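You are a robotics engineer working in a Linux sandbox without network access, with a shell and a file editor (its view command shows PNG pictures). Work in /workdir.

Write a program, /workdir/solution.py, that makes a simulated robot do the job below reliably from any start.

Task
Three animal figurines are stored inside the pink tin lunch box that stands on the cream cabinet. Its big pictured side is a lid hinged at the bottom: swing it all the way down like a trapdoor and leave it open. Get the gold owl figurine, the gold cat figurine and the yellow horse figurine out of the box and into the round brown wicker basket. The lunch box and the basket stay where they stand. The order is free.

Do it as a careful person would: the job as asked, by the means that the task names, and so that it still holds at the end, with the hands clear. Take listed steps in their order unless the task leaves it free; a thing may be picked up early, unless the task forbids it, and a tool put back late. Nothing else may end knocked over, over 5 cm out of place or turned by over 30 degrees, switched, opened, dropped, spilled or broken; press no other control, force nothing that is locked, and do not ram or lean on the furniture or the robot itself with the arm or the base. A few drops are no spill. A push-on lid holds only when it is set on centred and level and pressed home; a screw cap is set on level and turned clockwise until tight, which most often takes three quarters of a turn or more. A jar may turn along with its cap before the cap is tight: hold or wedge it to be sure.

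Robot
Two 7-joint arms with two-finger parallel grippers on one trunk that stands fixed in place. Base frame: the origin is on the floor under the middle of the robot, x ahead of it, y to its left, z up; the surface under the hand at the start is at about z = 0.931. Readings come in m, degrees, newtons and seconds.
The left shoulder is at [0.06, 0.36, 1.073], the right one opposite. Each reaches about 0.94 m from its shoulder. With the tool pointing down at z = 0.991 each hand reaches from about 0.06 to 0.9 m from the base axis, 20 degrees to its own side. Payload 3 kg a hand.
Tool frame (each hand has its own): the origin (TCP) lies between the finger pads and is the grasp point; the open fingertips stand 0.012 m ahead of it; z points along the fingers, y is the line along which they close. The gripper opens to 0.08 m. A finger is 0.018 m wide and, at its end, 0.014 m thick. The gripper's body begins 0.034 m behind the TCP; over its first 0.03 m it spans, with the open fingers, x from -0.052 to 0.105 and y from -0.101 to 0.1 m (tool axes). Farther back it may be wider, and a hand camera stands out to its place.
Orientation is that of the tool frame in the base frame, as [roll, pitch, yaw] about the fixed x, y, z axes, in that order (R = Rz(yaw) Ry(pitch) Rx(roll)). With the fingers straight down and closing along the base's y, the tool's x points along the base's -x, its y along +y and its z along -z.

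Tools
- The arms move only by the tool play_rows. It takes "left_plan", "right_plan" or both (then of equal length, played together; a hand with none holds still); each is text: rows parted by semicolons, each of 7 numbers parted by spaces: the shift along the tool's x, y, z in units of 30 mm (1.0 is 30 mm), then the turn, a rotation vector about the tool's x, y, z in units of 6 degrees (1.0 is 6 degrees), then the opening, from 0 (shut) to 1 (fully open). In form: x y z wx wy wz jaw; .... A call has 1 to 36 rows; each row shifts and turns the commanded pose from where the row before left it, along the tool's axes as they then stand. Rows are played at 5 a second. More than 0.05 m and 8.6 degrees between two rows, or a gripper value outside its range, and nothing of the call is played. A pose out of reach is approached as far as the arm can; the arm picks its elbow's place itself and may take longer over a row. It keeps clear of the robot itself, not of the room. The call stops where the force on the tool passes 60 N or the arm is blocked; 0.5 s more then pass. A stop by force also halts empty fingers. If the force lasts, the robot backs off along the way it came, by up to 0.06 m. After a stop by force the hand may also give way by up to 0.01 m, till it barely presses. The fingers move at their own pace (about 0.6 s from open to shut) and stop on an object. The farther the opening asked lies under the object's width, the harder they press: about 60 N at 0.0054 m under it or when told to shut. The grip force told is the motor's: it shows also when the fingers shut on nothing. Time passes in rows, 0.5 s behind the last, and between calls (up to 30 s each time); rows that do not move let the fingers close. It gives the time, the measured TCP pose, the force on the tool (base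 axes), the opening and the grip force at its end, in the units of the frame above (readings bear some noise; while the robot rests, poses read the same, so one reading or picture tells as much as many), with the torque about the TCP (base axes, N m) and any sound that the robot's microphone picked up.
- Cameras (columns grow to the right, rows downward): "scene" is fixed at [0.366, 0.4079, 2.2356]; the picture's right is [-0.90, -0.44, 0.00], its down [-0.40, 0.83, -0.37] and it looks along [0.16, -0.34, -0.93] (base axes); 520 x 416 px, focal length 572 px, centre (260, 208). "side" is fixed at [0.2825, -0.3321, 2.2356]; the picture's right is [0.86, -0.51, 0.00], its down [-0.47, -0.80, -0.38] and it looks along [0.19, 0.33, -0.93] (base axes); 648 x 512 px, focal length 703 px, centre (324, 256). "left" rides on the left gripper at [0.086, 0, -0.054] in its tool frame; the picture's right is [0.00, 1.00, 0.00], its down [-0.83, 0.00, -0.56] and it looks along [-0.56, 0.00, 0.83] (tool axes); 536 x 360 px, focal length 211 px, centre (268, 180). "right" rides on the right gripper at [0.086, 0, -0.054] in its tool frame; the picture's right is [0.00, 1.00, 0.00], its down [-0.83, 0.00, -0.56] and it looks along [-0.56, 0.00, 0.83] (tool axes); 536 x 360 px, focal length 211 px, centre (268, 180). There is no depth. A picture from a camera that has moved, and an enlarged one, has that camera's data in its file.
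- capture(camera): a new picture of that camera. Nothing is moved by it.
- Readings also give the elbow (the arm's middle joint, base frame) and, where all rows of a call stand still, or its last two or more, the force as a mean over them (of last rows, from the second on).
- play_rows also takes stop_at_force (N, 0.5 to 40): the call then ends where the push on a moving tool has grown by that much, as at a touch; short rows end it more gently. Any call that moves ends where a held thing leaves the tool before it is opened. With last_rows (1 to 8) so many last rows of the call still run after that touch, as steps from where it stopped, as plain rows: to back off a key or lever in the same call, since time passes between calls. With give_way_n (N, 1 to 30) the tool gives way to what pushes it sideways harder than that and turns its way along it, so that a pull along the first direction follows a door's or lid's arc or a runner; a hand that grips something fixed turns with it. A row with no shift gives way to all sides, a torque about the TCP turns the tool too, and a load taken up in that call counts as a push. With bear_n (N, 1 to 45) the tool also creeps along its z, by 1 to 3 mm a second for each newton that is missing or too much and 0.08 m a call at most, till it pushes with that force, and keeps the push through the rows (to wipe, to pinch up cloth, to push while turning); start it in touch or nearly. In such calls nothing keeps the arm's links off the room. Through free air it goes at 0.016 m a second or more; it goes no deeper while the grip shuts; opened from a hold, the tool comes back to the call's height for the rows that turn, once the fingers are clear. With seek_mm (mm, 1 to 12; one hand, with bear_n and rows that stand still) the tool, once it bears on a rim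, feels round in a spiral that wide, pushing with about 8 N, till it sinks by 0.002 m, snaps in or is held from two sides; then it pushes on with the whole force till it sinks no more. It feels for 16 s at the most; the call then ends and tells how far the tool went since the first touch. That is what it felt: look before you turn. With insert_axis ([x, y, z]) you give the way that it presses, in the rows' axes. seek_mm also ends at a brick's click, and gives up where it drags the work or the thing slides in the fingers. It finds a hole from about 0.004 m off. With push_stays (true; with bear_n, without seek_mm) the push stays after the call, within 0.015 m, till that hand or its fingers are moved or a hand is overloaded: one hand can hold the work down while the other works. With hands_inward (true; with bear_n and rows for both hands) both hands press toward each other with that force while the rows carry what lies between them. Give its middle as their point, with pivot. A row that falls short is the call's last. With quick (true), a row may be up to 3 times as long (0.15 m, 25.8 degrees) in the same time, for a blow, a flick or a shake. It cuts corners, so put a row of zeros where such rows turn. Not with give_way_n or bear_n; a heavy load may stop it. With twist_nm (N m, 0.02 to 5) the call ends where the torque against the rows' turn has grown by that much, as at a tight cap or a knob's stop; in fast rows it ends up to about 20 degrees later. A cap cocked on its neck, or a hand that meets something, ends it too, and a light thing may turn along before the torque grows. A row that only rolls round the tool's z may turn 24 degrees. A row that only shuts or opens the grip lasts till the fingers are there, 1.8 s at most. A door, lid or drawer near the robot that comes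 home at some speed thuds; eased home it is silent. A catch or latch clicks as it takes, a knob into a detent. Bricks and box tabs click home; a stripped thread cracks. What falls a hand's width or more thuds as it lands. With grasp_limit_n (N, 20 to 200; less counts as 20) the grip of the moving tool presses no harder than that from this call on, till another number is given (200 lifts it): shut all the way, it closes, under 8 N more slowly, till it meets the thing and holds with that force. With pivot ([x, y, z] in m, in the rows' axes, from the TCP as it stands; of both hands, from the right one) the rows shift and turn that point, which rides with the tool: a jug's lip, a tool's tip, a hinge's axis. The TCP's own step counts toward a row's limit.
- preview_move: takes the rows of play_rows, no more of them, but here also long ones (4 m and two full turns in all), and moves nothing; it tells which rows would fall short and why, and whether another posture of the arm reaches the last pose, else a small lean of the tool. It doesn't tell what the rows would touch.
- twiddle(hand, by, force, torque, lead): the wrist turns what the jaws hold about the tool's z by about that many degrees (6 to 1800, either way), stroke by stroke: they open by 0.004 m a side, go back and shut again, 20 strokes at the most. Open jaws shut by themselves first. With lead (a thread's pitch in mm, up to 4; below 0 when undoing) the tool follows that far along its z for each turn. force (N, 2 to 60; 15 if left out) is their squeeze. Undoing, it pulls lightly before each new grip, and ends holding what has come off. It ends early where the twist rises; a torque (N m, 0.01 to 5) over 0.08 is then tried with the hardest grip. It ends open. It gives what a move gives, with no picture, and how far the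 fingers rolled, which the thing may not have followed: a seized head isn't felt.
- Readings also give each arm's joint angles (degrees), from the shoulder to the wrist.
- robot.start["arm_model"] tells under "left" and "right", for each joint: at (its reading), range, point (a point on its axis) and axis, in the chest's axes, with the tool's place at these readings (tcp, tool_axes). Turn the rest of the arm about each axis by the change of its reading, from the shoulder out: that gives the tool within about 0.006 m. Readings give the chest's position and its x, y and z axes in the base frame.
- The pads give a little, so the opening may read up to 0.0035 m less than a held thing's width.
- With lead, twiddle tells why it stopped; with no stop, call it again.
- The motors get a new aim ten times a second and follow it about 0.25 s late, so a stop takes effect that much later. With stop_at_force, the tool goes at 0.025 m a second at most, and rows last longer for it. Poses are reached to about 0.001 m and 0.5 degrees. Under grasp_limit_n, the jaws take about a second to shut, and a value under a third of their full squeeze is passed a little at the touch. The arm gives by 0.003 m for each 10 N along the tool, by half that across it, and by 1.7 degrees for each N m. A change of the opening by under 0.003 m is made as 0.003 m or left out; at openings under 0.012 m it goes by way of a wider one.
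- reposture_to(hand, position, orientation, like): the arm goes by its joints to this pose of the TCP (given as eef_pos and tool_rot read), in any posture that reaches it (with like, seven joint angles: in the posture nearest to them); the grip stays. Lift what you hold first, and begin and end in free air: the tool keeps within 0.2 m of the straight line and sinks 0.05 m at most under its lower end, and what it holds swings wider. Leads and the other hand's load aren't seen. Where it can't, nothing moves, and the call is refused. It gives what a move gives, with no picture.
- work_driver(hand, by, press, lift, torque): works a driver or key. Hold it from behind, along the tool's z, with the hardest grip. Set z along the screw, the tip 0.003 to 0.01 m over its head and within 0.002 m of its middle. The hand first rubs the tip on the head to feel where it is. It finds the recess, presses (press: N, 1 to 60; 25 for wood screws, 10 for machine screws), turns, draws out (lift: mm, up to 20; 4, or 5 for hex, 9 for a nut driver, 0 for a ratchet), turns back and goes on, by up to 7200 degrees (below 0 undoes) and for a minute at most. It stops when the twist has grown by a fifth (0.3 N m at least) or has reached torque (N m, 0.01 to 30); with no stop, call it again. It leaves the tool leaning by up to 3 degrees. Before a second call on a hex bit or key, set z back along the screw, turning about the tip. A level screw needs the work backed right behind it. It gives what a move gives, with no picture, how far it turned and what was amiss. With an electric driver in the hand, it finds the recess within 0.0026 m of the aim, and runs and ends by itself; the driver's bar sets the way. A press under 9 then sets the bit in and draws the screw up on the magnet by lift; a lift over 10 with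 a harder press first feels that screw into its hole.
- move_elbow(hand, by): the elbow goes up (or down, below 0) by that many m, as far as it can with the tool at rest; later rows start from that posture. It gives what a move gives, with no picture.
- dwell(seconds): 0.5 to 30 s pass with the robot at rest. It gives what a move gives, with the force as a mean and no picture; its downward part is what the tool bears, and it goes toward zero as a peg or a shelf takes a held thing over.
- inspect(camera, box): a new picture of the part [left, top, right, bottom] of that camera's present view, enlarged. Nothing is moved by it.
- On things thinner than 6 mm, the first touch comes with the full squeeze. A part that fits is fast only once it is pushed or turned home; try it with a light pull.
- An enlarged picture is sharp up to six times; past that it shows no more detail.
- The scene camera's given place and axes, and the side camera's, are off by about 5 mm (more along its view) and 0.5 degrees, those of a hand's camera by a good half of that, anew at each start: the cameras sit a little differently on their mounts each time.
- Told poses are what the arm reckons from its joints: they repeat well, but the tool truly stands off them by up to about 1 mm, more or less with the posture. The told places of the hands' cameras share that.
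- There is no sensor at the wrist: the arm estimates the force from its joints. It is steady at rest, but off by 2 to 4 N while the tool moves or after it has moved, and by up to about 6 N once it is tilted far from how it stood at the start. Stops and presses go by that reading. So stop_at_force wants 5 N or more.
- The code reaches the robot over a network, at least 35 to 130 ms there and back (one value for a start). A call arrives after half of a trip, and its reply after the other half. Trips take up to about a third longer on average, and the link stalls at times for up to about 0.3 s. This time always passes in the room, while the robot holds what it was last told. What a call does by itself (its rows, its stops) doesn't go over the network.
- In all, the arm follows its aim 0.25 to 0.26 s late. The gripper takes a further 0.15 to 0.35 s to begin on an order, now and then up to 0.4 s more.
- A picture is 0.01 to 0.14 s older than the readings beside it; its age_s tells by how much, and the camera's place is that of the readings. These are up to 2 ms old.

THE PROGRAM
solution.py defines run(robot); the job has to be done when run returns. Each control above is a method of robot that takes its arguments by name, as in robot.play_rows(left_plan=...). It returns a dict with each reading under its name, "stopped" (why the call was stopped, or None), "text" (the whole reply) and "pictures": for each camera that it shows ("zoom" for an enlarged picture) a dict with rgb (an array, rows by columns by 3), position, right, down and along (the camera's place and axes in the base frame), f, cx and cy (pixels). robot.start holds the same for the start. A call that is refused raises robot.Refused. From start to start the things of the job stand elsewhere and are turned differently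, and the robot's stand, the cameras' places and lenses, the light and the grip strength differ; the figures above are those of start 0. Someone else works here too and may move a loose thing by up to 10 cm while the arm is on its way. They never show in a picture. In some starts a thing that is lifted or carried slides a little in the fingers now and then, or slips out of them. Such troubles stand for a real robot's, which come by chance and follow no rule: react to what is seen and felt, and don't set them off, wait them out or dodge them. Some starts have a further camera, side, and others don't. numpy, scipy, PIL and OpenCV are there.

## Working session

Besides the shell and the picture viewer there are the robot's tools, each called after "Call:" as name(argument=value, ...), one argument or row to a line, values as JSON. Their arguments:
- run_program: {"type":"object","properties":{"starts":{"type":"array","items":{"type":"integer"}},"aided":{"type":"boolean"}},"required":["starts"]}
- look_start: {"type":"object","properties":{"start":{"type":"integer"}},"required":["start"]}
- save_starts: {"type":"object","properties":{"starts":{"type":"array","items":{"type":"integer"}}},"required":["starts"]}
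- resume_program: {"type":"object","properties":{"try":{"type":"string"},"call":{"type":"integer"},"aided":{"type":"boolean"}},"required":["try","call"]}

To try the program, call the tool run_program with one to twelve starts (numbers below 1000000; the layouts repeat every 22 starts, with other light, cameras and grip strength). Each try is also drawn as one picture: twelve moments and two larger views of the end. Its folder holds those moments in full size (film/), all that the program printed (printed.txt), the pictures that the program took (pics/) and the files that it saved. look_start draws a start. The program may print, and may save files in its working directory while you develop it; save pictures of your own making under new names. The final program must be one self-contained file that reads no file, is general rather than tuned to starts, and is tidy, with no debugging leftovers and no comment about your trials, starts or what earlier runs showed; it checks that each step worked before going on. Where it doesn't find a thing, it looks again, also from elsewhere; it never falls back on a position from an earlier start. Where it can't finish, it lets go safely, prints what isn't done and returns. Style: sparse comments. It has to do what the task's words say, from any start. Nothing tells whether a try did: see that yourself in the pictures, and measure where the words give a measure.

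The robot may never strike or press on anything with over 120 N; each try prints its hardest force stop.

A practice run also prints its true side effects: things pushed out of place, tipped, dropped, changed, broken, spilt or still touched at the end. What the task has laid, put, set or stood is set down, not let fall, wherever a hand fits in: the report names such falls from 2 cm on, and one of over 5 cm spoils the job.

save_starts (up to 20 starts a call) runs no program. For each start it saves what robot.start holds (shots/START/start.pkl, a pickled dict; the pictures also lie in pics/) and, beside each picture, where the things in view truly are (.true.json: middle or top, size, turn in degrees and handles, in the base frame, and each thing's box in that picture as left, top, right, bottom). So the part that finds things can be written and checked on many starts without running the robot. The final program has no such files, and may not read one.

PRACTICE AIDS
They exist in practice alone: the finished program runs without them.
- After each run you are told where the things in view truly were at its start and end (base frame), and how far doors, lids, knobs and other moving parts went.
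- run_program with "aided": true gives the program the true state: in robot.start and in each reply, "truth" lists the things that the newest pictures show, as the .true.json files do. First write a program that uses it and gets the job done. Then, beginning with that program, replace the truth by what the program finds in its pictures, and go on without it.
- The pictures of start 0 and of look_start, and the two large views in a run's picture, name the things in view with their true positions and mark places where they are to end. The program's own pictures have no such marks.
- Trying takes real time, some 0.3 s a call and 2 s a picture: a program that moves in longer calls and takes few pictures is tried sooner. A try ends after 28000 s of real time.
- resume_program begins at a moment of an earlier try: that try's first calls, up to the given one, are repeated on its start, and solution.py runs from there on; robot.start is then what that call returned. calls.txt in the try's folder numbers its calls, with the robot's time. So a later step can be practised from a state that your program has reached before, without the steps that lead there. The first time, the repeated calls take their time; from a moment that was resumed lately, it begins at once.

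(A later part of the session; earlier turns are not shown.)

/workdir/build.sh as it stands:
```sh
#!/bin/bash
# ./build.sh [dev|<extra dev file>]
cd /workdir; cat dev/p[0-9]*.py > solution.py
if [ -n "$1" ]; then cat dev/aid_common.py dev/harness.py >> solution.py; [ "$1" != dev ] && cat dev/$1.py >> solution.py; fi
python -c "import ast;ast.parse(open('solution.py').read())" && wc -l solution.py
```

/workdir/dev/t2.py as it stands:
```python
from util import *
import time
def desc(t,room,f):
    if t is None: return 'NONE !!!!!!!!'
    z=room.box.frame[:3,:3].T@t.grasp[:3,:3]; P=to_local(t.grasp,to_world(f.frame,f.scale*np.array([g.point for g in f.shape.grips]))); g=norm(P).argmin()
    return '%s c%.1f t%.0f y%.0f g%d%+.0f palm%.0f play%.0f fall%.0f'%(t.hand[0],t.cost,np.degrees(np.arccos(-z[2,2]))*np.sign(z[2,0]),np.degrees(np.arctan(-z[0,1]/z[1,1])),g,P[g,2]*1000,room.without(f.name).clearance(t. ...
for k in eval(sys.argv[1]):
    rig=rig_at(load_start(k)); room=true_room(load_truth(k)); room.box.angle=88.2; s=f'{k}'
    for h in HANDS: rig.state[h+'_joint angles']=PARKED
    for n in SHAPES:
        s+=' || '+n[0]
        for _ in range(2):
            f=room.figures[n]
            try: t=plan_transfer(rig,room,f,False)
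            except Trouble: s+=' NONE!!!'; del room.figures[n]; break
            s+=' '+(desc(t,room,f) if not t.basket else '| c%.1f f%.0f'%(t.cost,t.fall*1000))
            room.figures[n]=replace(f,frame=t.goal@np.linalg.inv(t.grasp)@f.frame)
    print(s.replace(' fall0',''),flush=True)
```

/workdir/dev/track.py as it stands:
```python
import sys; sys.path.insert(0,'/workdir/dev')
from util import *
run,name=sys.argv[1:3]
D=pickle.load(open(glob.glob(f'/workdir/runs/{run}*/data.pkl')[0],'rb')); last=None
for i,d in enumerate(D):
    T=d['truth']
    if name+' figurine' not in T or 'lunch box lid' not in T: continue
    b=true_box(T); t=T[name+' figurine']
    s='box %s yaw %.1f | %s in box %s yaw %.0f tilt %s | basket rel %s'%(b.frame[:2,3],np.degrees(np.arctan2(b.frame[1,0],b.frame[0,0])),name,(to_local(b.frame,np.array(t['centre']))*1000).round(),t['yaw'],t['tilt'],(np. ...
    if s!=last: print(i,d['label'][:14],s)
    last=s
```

```bash
f(){ sed -E 's/.*s [lr] (BASKET|lid) (c[0-9.]+) pinch ([0-9.]+).*fall ([0-9.]+).*/\1 \2 p\3 f\4/; s/.*NONE.*/NONE/; s/BASKET //; s/f0.0/f/' $1; }; paste <(cut -c3-6 /tmp/a.txt) <(f /tmp/c.txt) <(f /tmp/d.txt) <(f /tmp/a.txt) <(f /tmp/b.txt)
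```

```text
0 o 	c8.2 p0.6 f16	c7.3 p2.4 f09	c8.8 p2.2 f09	c13.0 p2.4 f16
1 h 	c2.9 p1.2 f00	c2.6 p0.7 f00	c3.6 p1.3 f00	c5.0 p1.1 f00
2 c 	c9.8 p1.2 f16	c8.4 p1.6 f12	c9.8 p1.5 f16	c17.3 p0.3 f30
3 c 	c3.7 p1.6 f00	c3.9 p0.4 f00	c4.9 p0.5 f00	c6.4 p2.4 f00
4 o 	c4.4 p0.7 f09	c2.0 p0.7 f00	c3.5 p0.7 f00	c5.0 p0.7 f00
5 h 	c1.9 p0.8 f00	c1.9 p0.9 f00	c1.9 p0.9 f00	c2.1 p1.1 f00
6 c 	c12.5 p1.5 f30	c10.4 p0.8 f22	c12.0 p0.7 f22	c12.4 p1.4 f16
7 h 	c1.9 p0.8 f00	c1.5 p0.6 f00	c1.7 p0.9 f00	c2.5 p1.0 f00
8 h 	c5.5 p0.8 f09	c5.5 p0.8 f09	c6.9 p0.8 f03	c8.2 p1.0 f00
9 c 	c4.2 p0.8 f06	c4.2 p1.0 f00	c5.1 p2.2 f00	c6.4 p2.2 f00
10 c	c8.0 p1.1 f09	c8.6 p1.1 f12	c10.6 p1.1 f16	c21.1 p1.0 f38
11 c	c5.1 p1.6 f06	c10.9 p0.7 f22	c8.1 p2.0 f09	c8.8 p2.4 f00
12 h	c7.7 p3.2 f03	c8.5 p3.1 f06	c7.5 p3.3 f00	c8.8 p3.1 f00
13 h	c2.2 p0.4 f00	c2.2 p0.3 f00	c2.8 p1.1 f00	c4.2 p1.0 f00
14 h	c6.4 p3.3 f00	c5.8 p3.1 f00	c5.9 p3.2 f00	c7.2 p3.1 f00
15 c	c5.9 p2.3 f00	c6.2 p1.9 f00	c5.9 p2.0 f00	c7.4 p2.0 f00
16 h	c11.7 p5.0 f00	c10.9 p3.8 f00	c12.1 p4.3 f00	c12.8 p3.7 f00
17 h	c9.1 p2.2 f12	c7.7 p2.0 f09	c11.0 p1.8 f16	c12.4 p1.7 f16
18 c	c12.5 p1.1 f30	c12.6 p1.4 f30	c13.9 p1.0 f30	c15.4 p1.0 f30
19 c	c5.3 p2.1 f00	c5.5 p0.5 f03	c5.5 p2.0 f00	c6.9 p2.1 f00
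20 h	c3.6 p0.7 f03	c3.0 p0.8 f00	c4.2 p0.8 f00	c5.7 p0.8 f00
21 h	c1.6 p0.8 f00	c1.6 p0.6 f00	c1.6 p0.9 f00	c1.8 p1.0 f00
22 o	c6.6 p1.1 f12	c6.2 p0.6 f06	c6.6 p2.1 f03	c8.2 p2.3 f03
23 h	c6.5 p3.3 f00	c5.8 p3.1 f00	c5.8 p2.9 f00	c7.4 p3.1 f00
24 o	c7.2 p2.1 f00	c7.0 p2.0 f00	c7.6 p2.3 f00	c9.0 p2.2 f00
25 c	c7.6 p1.7 f03	c6.5 p0.5 f03	c6.3 p1.1 f03	c6.5 p2.5 f00
26 h	c3.0 p1.1 f00	c2.4 p0.8 f00	c3.8 p1.2 f00	c5.2 p0.9 f00
27 c	c4.9 p1.9 f00	c5.0 p1.9 f00	c4.8 p2.0 f00	c6.0 p1.9 f00
28 o	c7.4 p0.8 f16	c6.9 p0.6 f16	c10.2 p0.7 f22	c10.1 p0.6 f16
29 c	c3.6 p1.0 f00	c3.3 p0.8 f00	c4.7 p1.0 f00	c6.2 p0.9 f00
```

```bash
cd /workdir/dev; export OMP_NUM_THREADS=1; (python t2.py "range(11)" > /tmp/a.txt 2>&1 & python t2.py "range(11,22)" > /tmp/b.txt 2>&1 & wait); cat /tmp/a.txt /tmp/b.txt; cd ..; ./build.sh dev
```

```text
0 || h l c3.4 t-50 y-0 g0-2 palm5 play10 | c0.3 f0 || c r c2.8 t80 y-6 g0+1 palm11 play4 | c0.4 f0 || o l c3.4 t-50 y24 g0+1 palm10 play4 | c0.4 f0
1 || h l c1.8 t80 y0 g0+1 palm12 play10 | c0.4 f0 || c r c1.8 t80 y-9 g0-2 palm9 play4 | c0.4 f0 || o l c2.4 t80 y14 g0+1 palm9 play4 | c0.4 f0
2 || h l c0.6 t80 y-0 g0+1 palm14 play10 | c0.9 f0 || c r c2.0 t80 y-12 g0+1 palm9 play6 | c0.4 f0 || o l c2.0 t80 y11 g0+1 palm9 play4 | c1.4 f0
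3 || h l c0.6 t75 y-1 g0-2 palm11 play10 | c1.0 f0 || c r c1.2 t80 y-8 g0+1 palm13 play6 | c1.2 f0 || o l c2.2 t80 y14 g0+1 palm10 play6 | c3.0 f6
4 || h l c0.6 t80 y1 g0+1 palm14 play10 | c0.4 f0 || c r c1.0 t80 y-10 g0+1 palm9 play6 | c0.4 f0 || o l c2.1 t80 y12 g0+1 palm8 play4 | c0.3 f0
5 || h r c0.3 t80 y0 g0-2 palm13 play10 | c0.3 f0 || c r c2.3 t80 y-11 g0+1 palm11 play4 | c0.4 f0 || o l c3.3 t80 y12 g0+1 palm10 play3 | c0.3 f0
6 || h r c0.6 t80 y-1 g0-2 palm12 play10 | c0.9 f0 || c r c1.3 t80 y-12 g0+1 palm11 play6 | c0.3 f0 || o l c2.1 t80 y11 g0+1 palm9 play4 | c1.4 f0
7 || h l c1.3 t80 y0 g0+1 palm11 play10 | c1.5 f0 || c l c2.7 t-50 y-18 g0+1 palm9 play6 | c0.6 f0 || o l c2.6 t80 y12 g0+1 palm9 play4 | c1.0 f0
8 || h l c3.9 t-50 y-1 g0+1 palm6 play10 | c0.7 f0 || c l c2.7 t-50 y-27 g0-2 palm8 play4 | c1.7 f0 || o l c3.2 t80 y18 g0+1 palm7 play4 | c2.8 f6
9 || h l c0.5 t80 y-0 g0+1 palm15 play10 | c0.4 f0 || c r c2.1 t80 y-13 g0+1 palm9 play4 | c0.4 f0 || o l c3.1 t80 y9 g0+1 palm9 play3 | c1.0 f0
10 || h r c0.6 t80 y-0 g0-2 palm12 play10 | c2.1 f3 || c r c3.3 t80 y-10 g0+1 palm10 play3 | c2.5 f3 || o l c3.8 t80 y13 g0+1 palm9 play2 | c4.5 f12
11 || h l c1.7 t80 y-0 g0-2 palm12 play10 | c1.6 f0 || c l c2.6 t-50 y-21 g0-2 palm8 play4 | c1.1 f0 || o l c2.7 t80 y17 g0+1 palm7 play4 | c1.9 f0
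12 || h l c1.0 t80 y0 g0-2 palm11 play10 | c2.2 f3 || c r c1.6 t80 y-12 g0+1 palm11 play6 | c2.6 f6 || o l c2.3 t80 y11 g0+1 palm10 play4 | c5.0 f12
13 || h l c1.1 t80 y-0 g0-2 palm13 play10 | c0.3 f0 || c l c3.1 t-50 y-21 g0-2 palm7 play4 | c0.2 f0 || o l c2.5 t80 y16 g0+1 palm8 play4 | c0.7 f0
14 || h l c0.7 t80 y0 g0-2 palm12 play10 | c0.4 f0 || c l c3.1 t-50 y-17 g0+1 palm11 play4 | c0.3 f0 || o l c3.2 t-50 y20 g0+1 palm11 play3 | c0.9 f0
15 || h l c0.7 t80 y0 g0+1 palm13 play10 | c0.9 f0 || c r c1.7 t80 y-15 g0+1 palm9 play6 | c0.3 f0 || o l c2.2 t80 y15 g0+1 palm8 play4 | c0.9 f0
16 || h r c0.6 t80 y1 g0-2 palm12 play10 | c0.4 f0 || c r c2.1 t80 y-14 g0+1 palm9 play4 | c1.1 f0 || o l c2.9 t80 y16 g0+1 palm8 play3 | c0.9 f0
17 || h l c1.0 t80 y-0 g0-2 palm10 play10 | c1.1 f0 || c r c2.2 t80 y-9 g0+1 palm12 play6 | c1.6 f0 || o l c2.5 t80 y14 g0+1 palm9 play4 | c2.8 f6
18 || h l c4.1 t-50 y-0 g0-2 palm5 play10 | c0.3 f0 || c l c3.6 t-50 y-17 g0-2 palm9 play3 | c0.8 f0 || o l c4.4 t85 y28 g0+1 palm11 play3 | c1.0 f0
19 || h r c0.2 t80 y0 g0-2 palm13 play10 | c0.9 f0 || c r c1.9 t80 y-14 g0+1 palm9 play4 | c0.3 f0 || o r c2.3 t80 y16 g0+1 palm9 play4 | c0.9 f0
20 || h l c1.1 t80 y0 g0-2 palm12 play10 | c0.3 f0 || c r c2.6 t80 y-15 g0+1 palm8 play4 | c0.3 f0 || o l c3.0 t80 y15 g0+1 palm8 play3 | c0.4 f0
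21 || h r c0.4 t80 y-0 g0+1 palm15 play10 | c0.3 f0 || c r c3.5 t80 y-10 g0+1 palm11 play3 | c0.4 f0 || o l c4.0 t80 y12 g0+1 palm10 play2 | c0.3 f0
2187 solution.py
```

Call:
run_program(
  starts=[83,89,92,93,94,95,96,97,98,99,100,101],
  aided=true,
)

```text
start 83: the program ran to its end; ended at 409 s after 246 calls; force stops 0; side effects: none; picture: runs/019_start83/film.png
truly, at the start (base frame, m): lunch box lid middle [0.771, 0.131, 1.024], turned to 7.0 degrees (shut 0.0, open 90.0); owl figurine middle [0.803, 0.197, 0.979], turned -89.0 degrees; wicker basket middle [0.806, -0.117, 0.986], turned 44.0 degrees; horse figurine middle [0.812, 0.132, 0.975], turned -89.0 degrees; cat figurine middle [0.806, 0.067, 0.982], turned -89.0 degrees; paperback book middle [0.57, 0.542, 1.068], turned 1.0 degrees; paperback book middle [0.575, 0.565, 1.068], turned 1.0 degrees; paperback book middle [0.573, 0.588, 1.068], turned 1.0 degrees; paperback book middle [0.567, 0.611, 1.068], turned 1.0 degrees; paperback book middle [0.57, 0.636, 1.068], turned 1.0 degrees; paperback book middle [0.567, 0.659, 1.068], turned 1.0 degrees; lunch box middle [0.825, 0.132, 1.036], turned -89.0 degrees
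truly, at the end (base frame, m): lunch box lid middle [0.701, 0.129, 0.943], turned to 88.2 degrees (shut 0.0, open 90.0); owl figurine middle [0.809, -0.153, 0.981], turned -149.0 degrees; wicker basket middle [0.806, -0.12, 0.986], turned 43.0 degrees; horse figurine middle [0.767, -0.119, 0.977], turned -89.0 degrees; cat figurine middle [0.832, -0.104, 0.984], turned -72.0 degrees; paperback book middle [0.57, 0.542, 1.068], turned 1.0 degrees; paperback book middle [0.575, 0.565, 1.068], turned 1.0 degrees; paperback book middle [0.573, 0.588, 1.068], turned 1.0 degrees; paperback book middle [0.567, 0.611, 1.068], turned 1.0 degrees; paperback book middle [0.57, 0.636, 1.068], turned 1.0 degrees; paperback book middle [0.567, 0.659, 1.068], turned 1.0 degrees; paperback book middle [0.569, 0.684, 1.068], turned 1.0 degrees
truly, parts that move: lunch box lid turns from 0 (shut) to 90 (open) degrees: 7 at the start, 7 to 88.2 on the way, 88.2 at the end
events: ['refused', "#103 line_up cat: the cat isn't where it was", '#112 plan_transfer : the cat is hard to get at'] cpu 99

start 89: the program ran to its end; ended at 484 s after 319 calls; force stops 0; side effects: none; picture: runs/019_start89/film.png
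truly, at the start (base frame, m): lunch box lid middle [0.695, 0.133, 1.018], turned to 7.0 degrees (shut 0.0, open 90.0); owl figurine middle [0.737, 0.194, 0.971], turned -96.0 degrees; wicker basket middle [0.615, -0.194, 0.975], turned 30.0 degrees; horse figurine middle [0.738, 0.128, 0.968], turned -96.0 degrees; cat figurine middle [0.723, 0.064, 0.974], turned -96.0 degrees; compact disc case middle [0.632, 0.572, 1.307], turned -99.0 degrees; compact disc case middle [0.632, 0.572, 1.297], turned -98.0 degrees; compact disc case middle [0.632, 0.572, 1.287], turned -93.0 degrees; compact disc case middle [0.632, 0.572, 1.277], turned -98.0 degrees; paperback book middle [0.602, 0.498, 1.06], turned -6.0 degrees; paperback book middle [0.609, 0.521, 1.06], turned -6.0 degrees; paperback book middle [0.61, 0.544, 1.06], turned -6.0 degrees; paperback book middle [0.607, 0.567, 1.06], turned -6.0 degrees
truly, at the end (base frame, m): lunch box lid middle [0.62, 0.14, 0.934], turned to 88.2 degrees (shut 0.0, open 90.0); owl figurine middle [0.62, -0.156, 0.973], turned -98.0 degrees; wicker basket middle [0.615, -0.194, 0.975], turned 30.0 degrees; horse figurine middle [0.643, -0.193, 0.969], turned -98.0 degrees; cat figurine middle [0.597, -0.221, 0.976], turned -90.0 degrees; paperback book middle [0.602, 0.498, 1.06], turned -6.0 degrees; paperback book middle [0.609, 0.521, 1.06], turned -6.0 degrees; compact disc case middle [0.632, 0.572, 1.277], turned -98.0 degrees; compact disc case middle [0.632, 0.572, 1.287], turned -93.0 degrees; compact disc case middle [0.632, 0.572, 1.297], turned -98.0 degrees; compact disc case middle [0.632, 0.572, 1.307], turned -99.0 degrees; paperback book middle [0.61, 0.544, 1.06], turned -6.0 degrees; paperback book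 middle [0.607, 0.567, 1.06], turned -6.0 degrees; paperback book middle [0.613, 0.592, 1.06], turned -6.0 degrees; paperback book middle [0.614, 0.615, 1.06], turned -6.0 degrees
truly, parts that move: lunch box lid turns from 0 (shut) to 90 (open) degrees: 7 at the start, 7 to 88.2 on the way, 88.2 at the end
events: ['#138 carry cat: stopped in row 4 (right hand): the held thing left the tool; the comma', '#212 carry owl: stopped in row 2 (left hand): the held thing left the tool; the comman'] cpu 134

start 92: the program ran to its end; ended at 483 s after 298 calls; force stops 0; side effects: none; picture: runs/019_start92/film.png
truly, at the start (base frame, m): lunch box lid middle [0.767, 0.038, 1.017], turned to 7.0 degrees (shut 0.0, open 90.0); owl figurine middle [0.808, 0.1, 0.971], turned -94.0 degrees; wicker basket middle [0.76, -0.239, 0.972], turned -166.0 degrees; horse figurine middle [0.811, 0.035, 0.967], turned -94.0 degrees; cat figurine middle [0.799, -0.03, 0.974], turned -94.0 degrees; paperback book middle [0.615, 0.509, 1.052], turned -4.0 degrees
truly, at the end (base frame, m): lunch box lid middle [0.691, 0.044, 0.932], turned to 88.2 degrees (shut 0.0, open 90.0); owl figurine middle [0.726, -0.239, 0.973], turned -83.0 degrees; wicker basket middle [0.761, -0.239, 0.972], turned -166.0 degrees; horse figurine middle [0.769, -0.21, 0.969], turned -95.0 degrees; cat figurine middle [0.775, -0.268, 0.976], turned -91.0 degrees; paperback book middle [0.615, 0.509, 1.052], turned -4.0 degrees; paperback book middle [0.611, 0.533, 1.052], turned -4.0 degrees; paperback book middle [0.616, 0.557, 1.052], turned -4.0 degrees; paperback book middle [0.616, 0.581, 1.052], turned -4.0 degrees; paperback book middle [0.62, 0.605, 1.052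], turned -4.0 degrees
truly, parts that move: lunch box lid turns from 0 (shut) to 90 (open) degrees: 7 at the start, 7 to 88.2 on the way, 88.2 at the end
events: ['#111 carry cat: the cat slid in the fingers', '#237 carry owl: stopped in row 4 (right hand): the held thing left the tool; the comma'] cpu 125

start 93: the program ran to its end; ended at 1209 s after 764 calls; force stops 0; side effects: lunch box was pushed out of place; picture: runs/019_start93/film.png
truly, at the start (base frame, m): lunch box lid middle [0.537, 0.092, 1.018], turned to 7.0 degrees (shut 0.0, open 90.0); owl figurine middle [0.575, 0.154, 0.975], turned -94.0 degrees; wicker basket middle [0.602, -0.223, 0.978], turned 134.0 degrees; horse figurine middle [0.578, 0.089, 0.971], turned -94.0 degrees; cat figurine middle [0.567, 0.024, 0.978], turned -94.0 degrees; lunch box middle [0.591, 0.088, 1.03], turned -94.0 degrees; paperback book middle [0.525, 0.447, 1.063], turned -4.0 degrees; compact disc case middle [0.553, 0.522, 1.281], turned -96.0 degrees; compact disc case middle [0.553, 0.522, 1.291], turned -92.0 degrees; compact disc case middle [0.553, 0.522, 1.302], turned -96.0 degrees; paperback book middle [0.532, 0.469, 1.063], turned -4.0 degrees; compact disc case middle [0.553, 0.522, 1.313], turned -97.0 degrees; paperback book middle [0.532, 0.493, 1.063], turned -4.0 degrees; paperback book middle [0.528, 0.516, 1.063], turned -4.0 degrees; paperback book middle [0.533, 0.541, 1.063], turned -4.0 degrees; paperback book middle [0.533, 0.564, 1.063], turned -4.0 degrees
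truly, at the end (base frame, m): lunch box lid middle [0.524, 0.058, 0.937], turned to 88.2 degrees (shut 0.0, open 90.0); owl figurine middle [0.626, -0.203, 0.977], turned -99.0 degrees; wicker basket middle [0.602, -0.223, 0.978], turned 134.0 degrees; horse figurine middle [0.617, -0.249, 0.973], turned -90.0 degrees; cat figurine middle [0.629, -0.037, 0.978], turned -39.0 degrees; compact disc case middle [0.553, 0.522, 1.281], turned -96.0 degrees; compact disc case middle [0.553, 0.522, 1.291], turned -92.0 degrees; paperback book middle [0.525, 0.447, 1.063], turned -4.0 degrees; compact disc case middle [0.553, 0.522, 1.302], turned -96.0 degrees; compact disc case middle [0.553, 0.522, 1.313], turned -97.0 degrees; paperback book middle [0.532, 0.469, 1.063], turned -4.0 degrees; paperback book middle [0.532, 0.493, 1.063], turned -4.0 degrees; paperback book middle [0.528, 0.516, 1.063], turned -4.0 degrees; paperback book middle [0.533, 0.541, 1.063], turned -4.0 degrees; paperback book middle [0.533, 0.564, 1.063], turned -4.0 degrees; paperback book middle [0.538, 0.589, 1.063], turned -4.0 degrees
truly, parts that move: lunch box lid turns from 0 (shut) to 90 (open) degrees: 7 at the start, 7 to 88.2 on the way, 88.2 at the end
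Not done: the cat isn't in the basket (not got to).
events: ['refused', '#121 carry cat: the cat slid in the fingers', "#149 grip cat: the cat wasn't gripped", '#165 plan_transfer : the cat is hard to get at', "#646 grip cat: the cat wasn't gripped", "#663 examine (array([0.599, 0.052, 0.935]), 0.11): the lunch box isn't as expected", "#668 take_box : the lunch box wasn't found", "#678 take_box : the lunch box wasn't found"] cpu 370

start 94: the program ran to its end; ended at 413 s after 272 calls; force stops 0; side effects: none; picture: runs/019_start94/film.png
truly, at the start (base frame, m): lunch box lid middle [0.592, 0.112, 1.015], turned to 7.0 degrees (shut 0.0, open 90.0); owl figurine middle [0.631, 0.175, 0.97], turned -94.0 degrees; wicker basket middle [0.491, -0.219, 0.975], turned 17.0 degrees; horse figurine middle [0.635, 0.109, 0.966], turned -94.0 degrees; cat figurine middle [0.623, 0.045, 0.973], turned -94.0 degrees; lunch box middle [0.648, 0.108, 1.028], turned -94.0 degrees; paperback book middle [0.591, 0.466, 1.057], turned -4.0 degrees; paperback book middle [0.597, 0.488, 1.057], turned -4.0 degrees; paperback book middle [0.597, 0.512, 1.057], turned -4.0 degrees; paperback book middle [0.593, 0.535, 1.057], turned -4.0 degrees
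truly, at the end (base frame, m): lunch box lid middle [0.518, 0.116, 0.932], turned to 88.2 degrees (shut 0.0, open 90.0); owl figurine middle [0.512, -0.24, 0.972], turned -91.0 degrees; wicker basket middle [0.49, -0.221, 0.975], turned 18.0 degrees; horse figurine middle [0.495, -0.195, 0.968], turned -95.0 degrees; cat figurine middle [0.458, -0.233, 0.975], turned -74.0 degrees; paperback book middle [0.591, 0.466, 1.057], turned -4.0 degrees; paperback book middle [0.597, 0.488, 1.057], turned -4.0 degrees; paperback book middle [0.597, 0.512, 1.057], turned -4.0 degrees; paperback book middle [0.593, 0.535, 1.057], turned -4.0 degrees; paperback book middle [0.598, 0.56, 1.057], turned -4.0 degrees; paperback book middle [0.597, 0.583, 1.057], turned -4.0 degrees; paperback book middle [0.601, 0.608, 1.057], turned -4.0 degrees; paperback book middle [0.605, 0.631, 1.057], turned -4.0 degrees
truly, parts that move: lunch box lid turns from 0 (shut) to 90 (open) degrees: 7 at the start, 7 to 88.2 on the way, 88.2 at the end
events: ["#82 line_up horse: the horse isn't where it was"] cpu 99

start 95: the program ran to its end; ended at 698 s after 407 calls; force stops 0; side effects: none; picture: runs/019_start95/film.png
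truly, at the start (base frame, m): lunch box lid middle [0.835, 0.092, 1.012], turned to 7.0 degrees (shut 0.0, open 90.0); owl figurine middle [0.874, 0.154, 0.965], turned -94.0 degrees; wicker basket middle [0.81, -0.243, 0.97], turned 4.0 degrees; horse figurine middle [0.877, 0.089, 0.962], turned -94.0 degrees; cat figurine middle [0.864, 0.025, 0.968], turned -94.0 degrees; lunch box middle [0.89, 0.088, 1.025], turned -94.0 degrees
truly, at the end (base frame, m): lunch box lid middle [0.764, 0.099, 0.929], turned to 88.2 degrees (shut 0.0, open 90.0); owl figurine middle [0.848, -0.255, 0.967], turned -95.0 degrees; wicker basket middle [0.81, -0.242, 0.97], turned 4.0 degrees; horse figurine middle [0.808, -0.21, 0.939], turned 90.0 degrees; cat figurine middle [0.79, -0.269, 0.97], turned -101.0 degrees
truly, parts that move: lunch box lid turns from 0 (shut) to 90 (open) degrees: 7 at the start, 7 to 89.9 on the way, 88.2 at the end
events: ["#79 line_up horse: the horse isn't where it was", '#117 carry horse: stopped in row 4 (right hand): the held thing left the tool; the comma', "#309 line_up horse: the horse isn't where it was"] cpu 218

start 96: the program ran to its end; ended at 470 s after 329 calls; force stops 0; side effects: none; picture: runs/019_start96/film.png
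truly, at the start (base frame, m): lunch box lid middle [0.706, 0.277, 1.018], turned to 7.0 degrees (shut 0.0, open 90.0); owl figurine middle [0.735, 0.344, 0.972], turned -86.0 degrees; wicker basket middle [0.849, -0.07, 0.975], turned -46.0 degrees; horse figurine middle [0.748, 0.28, 0.968], turned -86.0 degrees; cat figurine middle [0.745, 0.214, 0.975], turned -86.0 degrees; paperback book middle [0.492, 0.55, 1.057], turned 4.0 degrees; paperback book middle [0.495, 0.574, 1.057], turned 4.0 degrees; paperback book middle [0.492, 0.597, 1.057], turned 4.0 degrees; paperback book middle [0.485, 0.619, 1.057], turned 4.0 degrees; paperback book middle [0.486, 0.645, 1.057], turned 4.0 degrees; paperback book middle [0.483, 0.668, 1.057], turned 4.0 degrees; paperback book middle [0.483, 0.693, 1.057], turned 4.0 degrees
truly, at the end (base frame, m): lunch box lid middle [0.631, 0.271, 0.935], turned to 88.2 degrees (shut 0.0, open 90.0); owl figurine middle [0.846, -0.04, 0.973], turned -85.0 degrees; wicker basket middle [0.845, -0.072, 0.975], turned -48.0 degrees; horse figurine middle [0.805, -0.071, 0.97], turned -92.0 degrees; cat figurine middle [0.85, -0.1, 0.976], turned -119.0 degrees; paperback book middle [0.492, 0.55, 1.057], turned 4.0 degrees; paperback book middle [0.495, 0.574, 1.057], turned 4.0 degrees; paperback book middle [0.492, 0.597, 1.057], turned 4.0 degrees; paperback book middle [0.485, 0.619, 1.057], turned 4.0 degrees; paperback book middle [0.486, 0.645, 1.057], turned 4.0 degrees; paperback book middle [0.483, 0.668, 1.057], turned 4.0 degrees; paperback book middle [0.483, 0.693, 1.057], turned 4.0 degrees; paperback book middle [0.483, 0.716, 1.057], turned 4.0 degrees
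truly, parts that move: lunch box lid turns from 0 (shut) to 90 (open) degrees: 7 at the start, 7 to 88.2 on the way, 88.2 at the end
events: ['#66 carry horse: stopped in row 2 (left hand): the held thing left the tool; the comman', '#194 carry cat: stopped in row 4 (right hand): the held thing left the tool; the comma', 'refused'] cpu 96

start 97: the program ran to its end; ended at 499 s after 300 calls; force stops 0; side effects: none; picture: runs/019_start97/film.png
truly, at the start (base frame, m): lunch box lid middle [0.713, 0.105, 1.017], turned to 7.0 degrees (shut 0.0, open 90.0); owl figurine middle [0.749, 0.169, 0.973], turned -92.0 degrees; wicker basket middle [0.691, -0.188, 0.978], turned 18.0 degrees; horse figurine middle [0.754, 0.104, 0.97], turned -92.0 degrees; cat figurine middle [0.746, 0.039, 0.977], turned -92.0 degrees; paperback book middle [0.571, 0.463, 1.062], turned -2.0 degrees; paperback book middle [0.576, 0.486, 1.062], turned -2.0 degrees; paperback book middle [0.576, 0.51, 1.062], turned -2.0 degrees; paperback book middle [0.571, 0.533, 1.062], turned -2.0 degrees; paperback book middle [0.575, 0.558, 1.062], turned -2.0 degrees; paperback book middle [0.574, 0.581, 1.062], turned -2.0 degrees
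truly, at the end (base frame, m): lunch box lid middle [0.639, 0.108, 0.935], turned to 88.2 degrees (shut 0.0, open 90.0); owl figurine middle [0.67, -0.199, 0.948], turned 46.0 degrees; wicker basket middle [0.687, -0.191, 0.978], turned 15.0 degrees; horse figurine middle [0.716, -0.19, 0.972], turned -90.0 degrees; cat figurine middle [0.683, -0.158, 0.979], turned -103.0 degrees; paperback book middle [0.571, 0.463, 1.062], turned -2.0 degrees; paperback book middle [0.576, 0.486, 1.062], turned -2.0 degrees; paperback book middle [0.576, 0.51, 1.062], turned -2.0 degrees; paperback book middle [0.571, 0.533, 1.062], turned -2.0 degrees; paperback book middle [0.575, 0.558, 1.062], turned -2.0 degrees; paperback book middle [0.574, 0.581, 1.062], turned -2.0 degrees; paperback book middle [0.577, 0.606, 1.062], turned -2.0 degrees; paperback book middle [0.58, 0.629, 1.062], turned -2.0 degrees
truly, parts that move: lunch box lid turns from 0 (shut) to 90 (open) degrees: 7 at the start, 7 to 88.2 on the way, 88.2 at the end
events: ['#190 carry owl: stopped in row 5 (right hand): the held thing left the tool; the comma', '#231 carry owl: stopped in row 5 (right hand): the held thing left the tool; the comma'] cpu 142

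start 98: the program ran to its end; ended at 385 s after 249 calls; force stops 0; side effects: none; picture: runs/019_start98/film.png
truly, at the start (base frame, m): lunch box lid middle [0.575, 0.214, 1.02], turned to 7.0 degrees (shut 0.0, open 90.0); owl figurine middle [0.605, 0.28, 0.977], turned -88.0 degrees; wicker basket middle [0.846, -0.091, 0.983], turned -147.0 degrees; horse figurine middle [0.615, 0.216, 0.974], turned -88.0 degrees; cat figurine middle [0.612, 0.151, 0.981], turned -88.0 degrees; lunch box middle [0.628, 0.216, 1.032], turned -88.0 degrees; paperback book middle [0.522, 0.565, 1.064], turned 2.0 degrees; paperback book middle [0.526, 0.589, 1.064], turned 2.0 degrees; paperback book middle [0.524, 0.612, 1.064], turned 2.0 degrees; paperback book middle [0.517, 0.635, 1.064], turned 2.0 degrees; paperback book middle [0.519, 0.66, 1.064], turned 2.0 degrees
truly, at the end (base frame, m): lunch box lid middle [0.504, 0.211, 0.94], turned to 88.2 degrees (shut 0.0, open 90.0); owl figurine middle [0.856, -0.064, 0.98], turned -90.0 degrees; wicker basket middle [0.843, -0.093, 0.983], turned -148.0 degrees; horse figurine middle [0.806, -0.089, 0.976], turned -93.0 degrees; cat figurine middle [0.847, -0.127, 0.983], turned -69.0 degrees; paperback book middle [0.522, 0.565, 1.064], turned 2.0 degrees; paperback book middle [0.526, 0.589, 1.064], turned 2.0 degrees; paperback book middle [0.524, 0.612, 1.064], turned 2.0 degrees; paperback book middle [0.517, 0.635, 1.064], turned 2.0 degrees; paperback book middle [0.519, 0.66, 1.064], turned 2.0 degrees; paperback book middle [0.516, 0.683, 1.064], turned 2.0 degrees; paperback book middle [0.518, 0.708, 1.064], turned 2.0 degrees; paperback book middle [0.519, 0.731, 1.064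], turned 2.0 degrees
truly, parts that move: lunch box lid turns from 0 (shut) to 90 (open) degrees: 7 at the start, 7 to 88.2 on the way, 88.2 at the end
events: [] cpu 86

start 99: the program ran to its end; ended at 330 s after 217 calls; force stops 0; side effects: none; picture: runs/019_start99/film.png
truly, at the start (base frame, m): lunch box lid middle [0.839, 0.191, 1.015], turned to 7.0 degrees (shut 0.0, open 90.0); owl figurine middle [0.876, 0.255, 0.969], turned -92.0 degrees; wicker basket middle [0.775, -0.11, 0.972], turned -139.0 degrees; horse figurine middle [0.882, 0.19, 0.965], turned -92.0 degrees; cat figurine middle [0.872, 0.125, 0.972], turned -92.0 degrees; paperback book middle [0.591, 0.551, 1.056], turned -2.0 degrees; paperback book middle [0.597, 0.574, 1.056], turned -2.0 degrees; paperback book middle [0.596, 0.598, 1.056], turned -2.0 degrees; paperback book middle [0.591, 0.621, 1.056], turned -2.0 degrees; paperback book middle [0.595, 0.646, 1.056], turned -2.0 degrees
truly, at the end (base frame, m): lunch box lid middle [0.765, 0.193, 0.932], turned to 88.2 degrees (shut 0.0, open 90.0); owl figurine middle [0.801, -0.133, 0.971], turned -91.0 degrees; wicker basket middle [0.774, -0.111, 0.971], turned -139.0 degrees; horse figurine middle [0.782, -0.08, 0.967], turned -109.0 degrees; cat figurine middle [0.742, -0.111, 0.974], turned -90.0 degrees; paperback book middle [0.591, 0.551, 1.056], turned -2.0 degrees; paperback book middle [0.597, 0.574, 1.056], turned -2.0 degrees; paperback book middle [0.596, 0.598, 1.056], turned -2.0 degrees; paperback book middle [0.591, 0.621, 1.056], turned -2.0 degrees; paperback book middle [0.595, 0.646, 1.056], turned -2.0 degrees; paperback book middle [0.594, 0.669, 1.056],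 turned -2.0 degrees
truly, parts that move: lunch box lid turns from 0 (shut) to 90 (open) degrees: 7 at the start, 7 to 88.2 on the way, 88.2 at the end
events: [] cpu 67

start 100: the program ran to its end; ended at 368 s after 235 calls; force stops 0; side effects: none; picture: runs/019_start100/film.png
truly, at the start (base frame, m): lunch box lid middle [0.762, 0.084, 1.022], turned to 7.0 degrees (shut 0.0, open 90.0); owl figurine middle [0.801, 0.147, 0.976], turned -93.0 degrees; wicker basket middle [0.855, -0.146, 0.982], turned -13.0 degrees; horse figurine middle [0.805, 0.081, 0.972], turned -93.0 degrees; cat figurine middle [0.793, 0.017, 0.979], turned -93.0 degrees; paperback book middle [0.594, 0.482, 1.063], turned -3.0 degrees; paperback book middle [0.601, 0.505, 1.063], turned -3.0 degrees; paperback book middle [0.601, 0.528, 1.063], turned -3.0 degrees; paperback book middle [0.596, 0.551, 1.063], turned -3.0 degrees; paperback book middle [0.601, 0.576, 1.063], turned -3.0 degrees; paperback book middle [0.601, 0.599, 1.063], turned -3.0 degrees
truly, at the end (base frame, m): lunch box lid middle [0.687, 0.088, 0.939], turned to 88.2 degrees (shut 0.0, open 90.0); owl figurine middle [0.868, -0.126, 0.978], turned -32.0 degrees; wicker basket middle [0.854, -0.15, 0.982], turned -13.0 degrees; horse figurine middle [0.818, -0.148, 0.974], turned -94.0 degrees; cat figurine middle [0.867, -0.179, 0.981], turned -53.0 degrees; paperback book middle [0.594, 0.482, 1.063], turned -3.0 degrees; paperback book middle [0.601, 0.505, 1.063], turned -3.0 degrees; paperback book middle [0.601, 0.528, 1.063], turned -3.0 degrees; paperback book middle [0.596, 0.551, 1.063], turned -3.0 degrees; paperback book middle [0.601, 0.576, 1.063],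 turned -3.0 degrees; paperback book middle [0.601, 0.599, 1.063], turned -3.0 degrees; paperback book middle [0.605, 0.624, 1.063], turned -3.0 degrees; paperback book middle [0.608, 0.647, 1.063], turned -3.0 degrees
truly, parts that move: lunch box lid turns from 0 (shut) to 90 (open) degrees: 7 at the start, 7 to 88.2 on the way, 88.2 at the end
events: ['refused'] cpu 81

start 101: the program ran to its end; ended at 498 s after 311 calls; force stops 0; side effects: none; picture: runs/019_start101/film.png
truly, at the start (base frame, m): lunch box lid middle [0.664, 0.254, 1.024], turned to 7.0 degrees (shut 0.0, open 90.0); owl figurine middle [0.691, 0.322, 0.979], turned -84.0 degrees; wicker basket middle [0.614, -0.055, 0.982], turned 62.0 degrees; horse figurine middle [0.706, 0.258, 0.976], turned -84.0 degrees; cat figurine middle [0.707, 0.193, 0.983], turned -84.0 degrees; paperback book middle [0.468, 0.587, 1.065], turned 6.0 degrees; compact disc case middle [0.481, 0.666, 1.295], turned -81.0 degrees; compact disc case middle [0.481, 0.666, 1.305], turned -85.0 degrees; compact disc case middle [0.481, 0.666, 1.315], turned -87.0 degrees; paperback book middle [0.47, 0.61, 1.065], turned 6.0 degrees; paperback book middle [0.466, 0.633, 1.065], turned 6.0 degrees; paperback book middle [0.458, 0.656, 1.065], turned 6.0 degrees; paperback book middle [0.459, 0.681, 1.065], turned 6.0 degrees; paperback book middle [0.454, 0.704, 1.065], turned 6.0 degrees; lunch box middle [0.719, 0.26, 1.037], turned -84.0 degrees
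truly, at the end (base frame, m): lunch box lid middle [0.591, 0.245, 0.942], turned to 88.2 degrees (shut 0.0, open 90.0); owl figurine middle [0.597, -0.022, 0.981], turned 177.0 degrees; wicker basket middle [0.615, -0.052, 0.982], turned 62.0 degrees; horse figurine middle [0.634, -0.053, 0.977], turned -83.0 degrees; cat figurine middle [0.607, -0.087, 0.988], turned -164.0 degrees; paperback book middle [0.468, 0.587, 1.065], turned 6.0 degrees; paperback book middle [0.47, 0.61, 1.065], turned 6.0 degrees; compact disc case middle [0.481, 0.666, 1.295], turned -81.0 degrees; compact disc case middle [0.481, 0.666, 1.305], turned -85.0 degrees; paperback book middle [0.466, 0.633, 1.065], turned 6.0 degrees; compact disc case middle [0.481, 0.666, 1.315], turned -87.0 degrees; paperback book middle [0.458, 0.656, 1.065], turned 6.0 degrees; paperback book middle [0.459, 0.681, 1.065], turned 6.0 degrees; paperback book middle [0.454, 0.704, 1.065], turned 6.0 degrees; paperback book middle [0.454, 0.729, 1.065], turned 6.0 degrees; paperback book middle [0.453, 0.752, 1.065], turned 6.0 degrees
truly, parts that move: lunch box lid turns from 0 (shut) to 90 (open) degrees: 7 at the start, 7 to 88.6 on the way, 88.2 at the end
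events: ['#110 carry cat: the cat slid in the fingers', '#156 carry cat: stopped in row 5 (right hand): the held thing left the tool; the comma'] cpu 137
```

```bash
cd /workdir; sed -n '/#10[89] /,/#166 /p' runs/019_start93/log.txt | grep -v "best_fit\|refit\|check_b\|repo" | cut -c1-175; python dev/track.py 019_start93 cat | cut -c1-150 | head -50
```

```text
     #111 play r 172.4 [0.4885, 0.0461, 1.0204] F [2.3, 0.5, 1.7] w 0.08 q [ 34  14  28 127 -98  78 -41]  gap 0.073 
     pic 34 right 
     pic 35 right zoom
compare  0.1s 0.81 cat err [-2.6  1.9  0.3] 1deg | prior cat err [-0.9  0.2  0.8] 1deg
line_up cat 1.0s 
     #115 play r 177.1 [0.4886, 0.0462, 1.0197] F [1.8, 0.7, 3.1] w 0.0343 q [ 34  14  28 127 -98  78 -41]  gap 0.073 
     #116 play r 178.6 [0.5276, 0.036, 1.0071] F [-0.1, 0.7, 0.9] w 0.0343 q [  32   18   26  125 -103   76  -41]  gap 0.053 
     #117 play r 180.8 [0.5642, 0.0262, 1.0008] F [-0.2, 1.2, 2.0] w 0.0343 q [  30   20   24  122 -106   74  -40]  gap 0.043 
     #118 play r 182.4 [0.5643, 0.0262, 1.0005] F [0.3, 1.5, 2.7] w 0.029 q [  30   20   24  122 -106   74  -40]  gap 0.043 
grip cat 0.0s 
     #119 play r 183.2 [0.5648, 0.026, 1.0026] F [1.9, 1.2, -0.5] w 0.029 q [  31   21   23  122 -109   78  -38]  gap 0.032 
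     #120 play r 184.2 [0.565, 0.0248, 1.0271] F [2.4, 0.9, 2.1] w 0.0222 q [  31   18   23  123 -108   77  -40]  gap 0.056 
carry cat TROUBLE the cat slid in the fingers
     #122 play r 187.4 [0.5654, 0.0254, 1.0321] F [0.8, 1.8, 1.1] w 0.012 q [  31   18   23  122 -108   78  -40]  gap 0.059 
     #123 play r 189.4 [0.5122, 0.0385, 1.0713] F [2.1, 0.8, 0.9] w 0.012 q [  33   11   26  126 -101   79  -43]  gap 0.073 
     #124 play r 191.1 [0.5125, 0.0381, 1.0714] F [1.8, 0.4, 2.2] w 0.08 q [  33   10   26  127 -102   78  -43]  gap 0.073 
let_go cat 0.0s 
advance cat TROUBLE the cat slid in the fingers
plan_views  0.1s right
     pic 36 right 
     pic 37 right zoom
     pic 38 right 
     pic 39 right zoom
     pic 40 scene 
     pic 41 side 
compare  0.1s 0.55 owl err [1.  1.3 0.6] 2deg | prior owl err [0.2 0.1 1.1] 1deg
find_figure  4.6s 0.72 cat err [ 0.3  0.3 -0.9] 3deg
examine (array([0.571, 0.091, 0.935]), 0.11) 9.3s 0
advance cat 9.3s 
plan_transfer  10.4s hand right lean 80 w 0.0274 open 0.0354 fall 0.000 cost 3.8 LID goal [0.426 0.051 1.007]
     #140 play r 225.2 [0.4805, 0.1271, 1.0549] F [1.2, 1.8, 0.1] w 0.08 q [ 53  38  20  85 -78 112 -22]  gap 0.073 
     pic 42 right 
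     pic 43 scene 
     pic 44 side 
     pic 45 right zoom
compare  0.1s 0.80 cat err [ 1.4  1.3 -1.3] 3deg | prior cat err [ 0.3  0.3 -0.9] 3deg
line_up cat 2.1s 
     #146 play r 231.4 [0.4806, 0.1271, 1.0541] F [1.7, 1.6, 1.6] w 0.0354 q [ 53  39  20  84 -78 112 -22]  gap 0.074 
     #147 play r 234.2 [0.5571, 0.0508, 1.0062] F [1.1, 2.2, 2.9] w 0.0354 q [ 45  36  16  95 -80 100 -18]  gap 0.051 
     #148 play r 236.4 [0.5838, 0.0226, 0.9992] F [0.9, 2.5, 3.2] w 0.0354 q [ 42  35  15  98 -82  97 -18]  gap 0.044 
     #149 play r 238.6 [0.5837, 0.0227, 0.9993] F [1.3, 1.7, 2.4] w 0.0 q [ 42  35  15  98 -82  97 -18]  gap 0.044 
grip cat TROUBLE the cat wasn't gripped
     #150 play r 240.1 [0.5837, 0.0227, 0.9993] F [1.3, 1.7, 2.4] w 0.012 q [ 42  35  15  98 -82  97 -18]  gap 0.044 
     #151 play r 242.1 [0.5182, 0.0888, 1.0151] F [3.2, -0.8, 0.6] w 0.012 q [ 50  38  18  91 -78 105 -19]  gap 0.058 
     #152 play r 243.9 [0.5185, 0.0893, 1.0154] F [2.0, 0.0, 2.0] w 0.08 q [ 50  38  18  91 -78 105 -19]  gap 0.059 
let_go cat 0.0s 
advance cat TROUBLE the cat wasn't gripped
plan_views  0.1s right
     pic 46 right 
     pic 47 right zoom
     pic 48 right 
     pic 49 right zoom
     pic 50 scene 
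     pic 51 side 
compare  0.1s 0.30 owl err [-2.8  5.2  0.6] 3deg | prior owl err [-1.   6.3  0.6] 2deg
find_figure  7.4s 0.57 cat err [1.5 0.6 0.7] 4deg
examine (array([0.572, 0.092, 0.934]), 0.11) 9.9s 0
advance cat 9.9s 
plan_transfer  TROUBLE the cat is hard to get at
advance cat TROUBLE the cat is hard to get at
plan_transfer  8.1s hand left lean 64 w 0.0363 open 0.0443 fall 0.000 cost 6.1 LID goal [0.428 0.049 0.976]
0 survey  box [0.548 0.091] yaw -4.0 | cat in box [ 24. -66.  43.] yaw -94 tilt 0 | basket rel [-35. 247.   0.]
11 examine (array box [0.55  0.091] yaw -4.0 | cat in box [ 25. -65.  43.] yaw -94 tilt 0 | basket rel [-32. 247.   0.]
36 examine (array box [0.549 0.09 ] yaw -4.0 | cat in box [ 39. -61.  43.] yaw -16 tilt 0 | basket rel [-18. 249.   0.]
46 examine (array box [0.551 0.084] yaw -4.0 | cat in box [ 58. -77.  43.] yaw -34 tilt 0 | basket rel [  1. 226.   0.]
56 confirm owl box [0.55  0.085] yaw -3.4 | cat in box [ 58. -78.  43.] yaw -34 tilt 0 | basket rel [  1. 227.   0.]
69 confirm cat box [0.551 0.086] yaw -4.6 | cat in box [ 58. -77.  43.] yaw -35 tilt 0 | basket rel [  1. 228.   0.]
81 confirm cat box [0.554 0.084] yaw -4.0 | cat in box [ 58. -77.  43.] yaw -35 tilt 0 | basket rel [  4. 226.   0.]
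91 confirm cat box [0.557 0.082] yaw -3.4 | cat in box [ 57. -78.  43.] yaw -34 tilt 0 | basket rel [  7. 224.   0.]
101 confirm cat box [0.563 0.081] yaw -5.1 | cat in box [ 55. -76.  43.] yaw -36 tilt 0 | basket rel [  9. 223.   0.]
111 confirm cat box [0.568 0.079] yaw -7.5 | cat in box [ 48. -77.  43.] yaw -38 tilt 0 | basket rel [  4. 219.   0.]
121 confirm cat box [0.576 0.075] yaw -11.5 | cat in box [ 44. -78.  43.] yaw -41 tilt 0 | basket rel [  2. 213.   0.]
131 confirm cat box [0.578 0.072] yaw -13.3 | cat in box [ 44. -77.  43.] yaw -42 tilt 0 | basket rel [  1. 210.   0.]
141 confirm cat box [0.579 0.07 ] yaw -13.9 | cat in box [ 42. -78.  43.] yaw -44 tilt 0 | basket rel [ -1. 207.   0.]
153 confirm cat box [0.577 0.068] yaw -14.5 | cat in box [ 43. -78.  43.] yaw -44 tilt 0 | basket rel [ -3. 205.   0.]
163 confirm cat box [0.576 0.066] yaw -15.0 | cat in box [ 43. -78.  43.] yaw -45 tilt 0 | basket rel [ -5. 203.   0.]
173 confirm cat box [0.576 0.063] yaw -16.3 | cat in box [ 42. -77.  43.] yaw -46 tilt 0 | basket rel [ -7. 200.   0.]
181 confirm cat box [0.58  0.059] yaw -18.6 | cat in box [ 40. -77.  43.] yaw -49 tilt 0 | basket rel [ -9. 196.   0.]
189 confirm cat box [0.579 0.058] yaw -18.6 | cat in box [ 39. -78.  43.] yaw -49 tilt 0 | basket rel [-11. 195.   0.]
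197 examine (array box [0.604 0.045] yaw -8.6 | cat in box [ 37. -76.  43.] yaw -39 tilt 0 | basket rel [ 27. 187.   0.]
227 confirm cat box [0.604 0.045] yaw -8.6 | cat in box [ 37. -77.  43.] yaw -39 tilt 0 | basket rel [ 27. 186.   0.]
237 confirm cat box [0.606 0.045] yaw -9.2 | cat in box [ 36. -77.  43.] yaw -39 tilt 0 | basket rel [ 27. 186.   0.]
```

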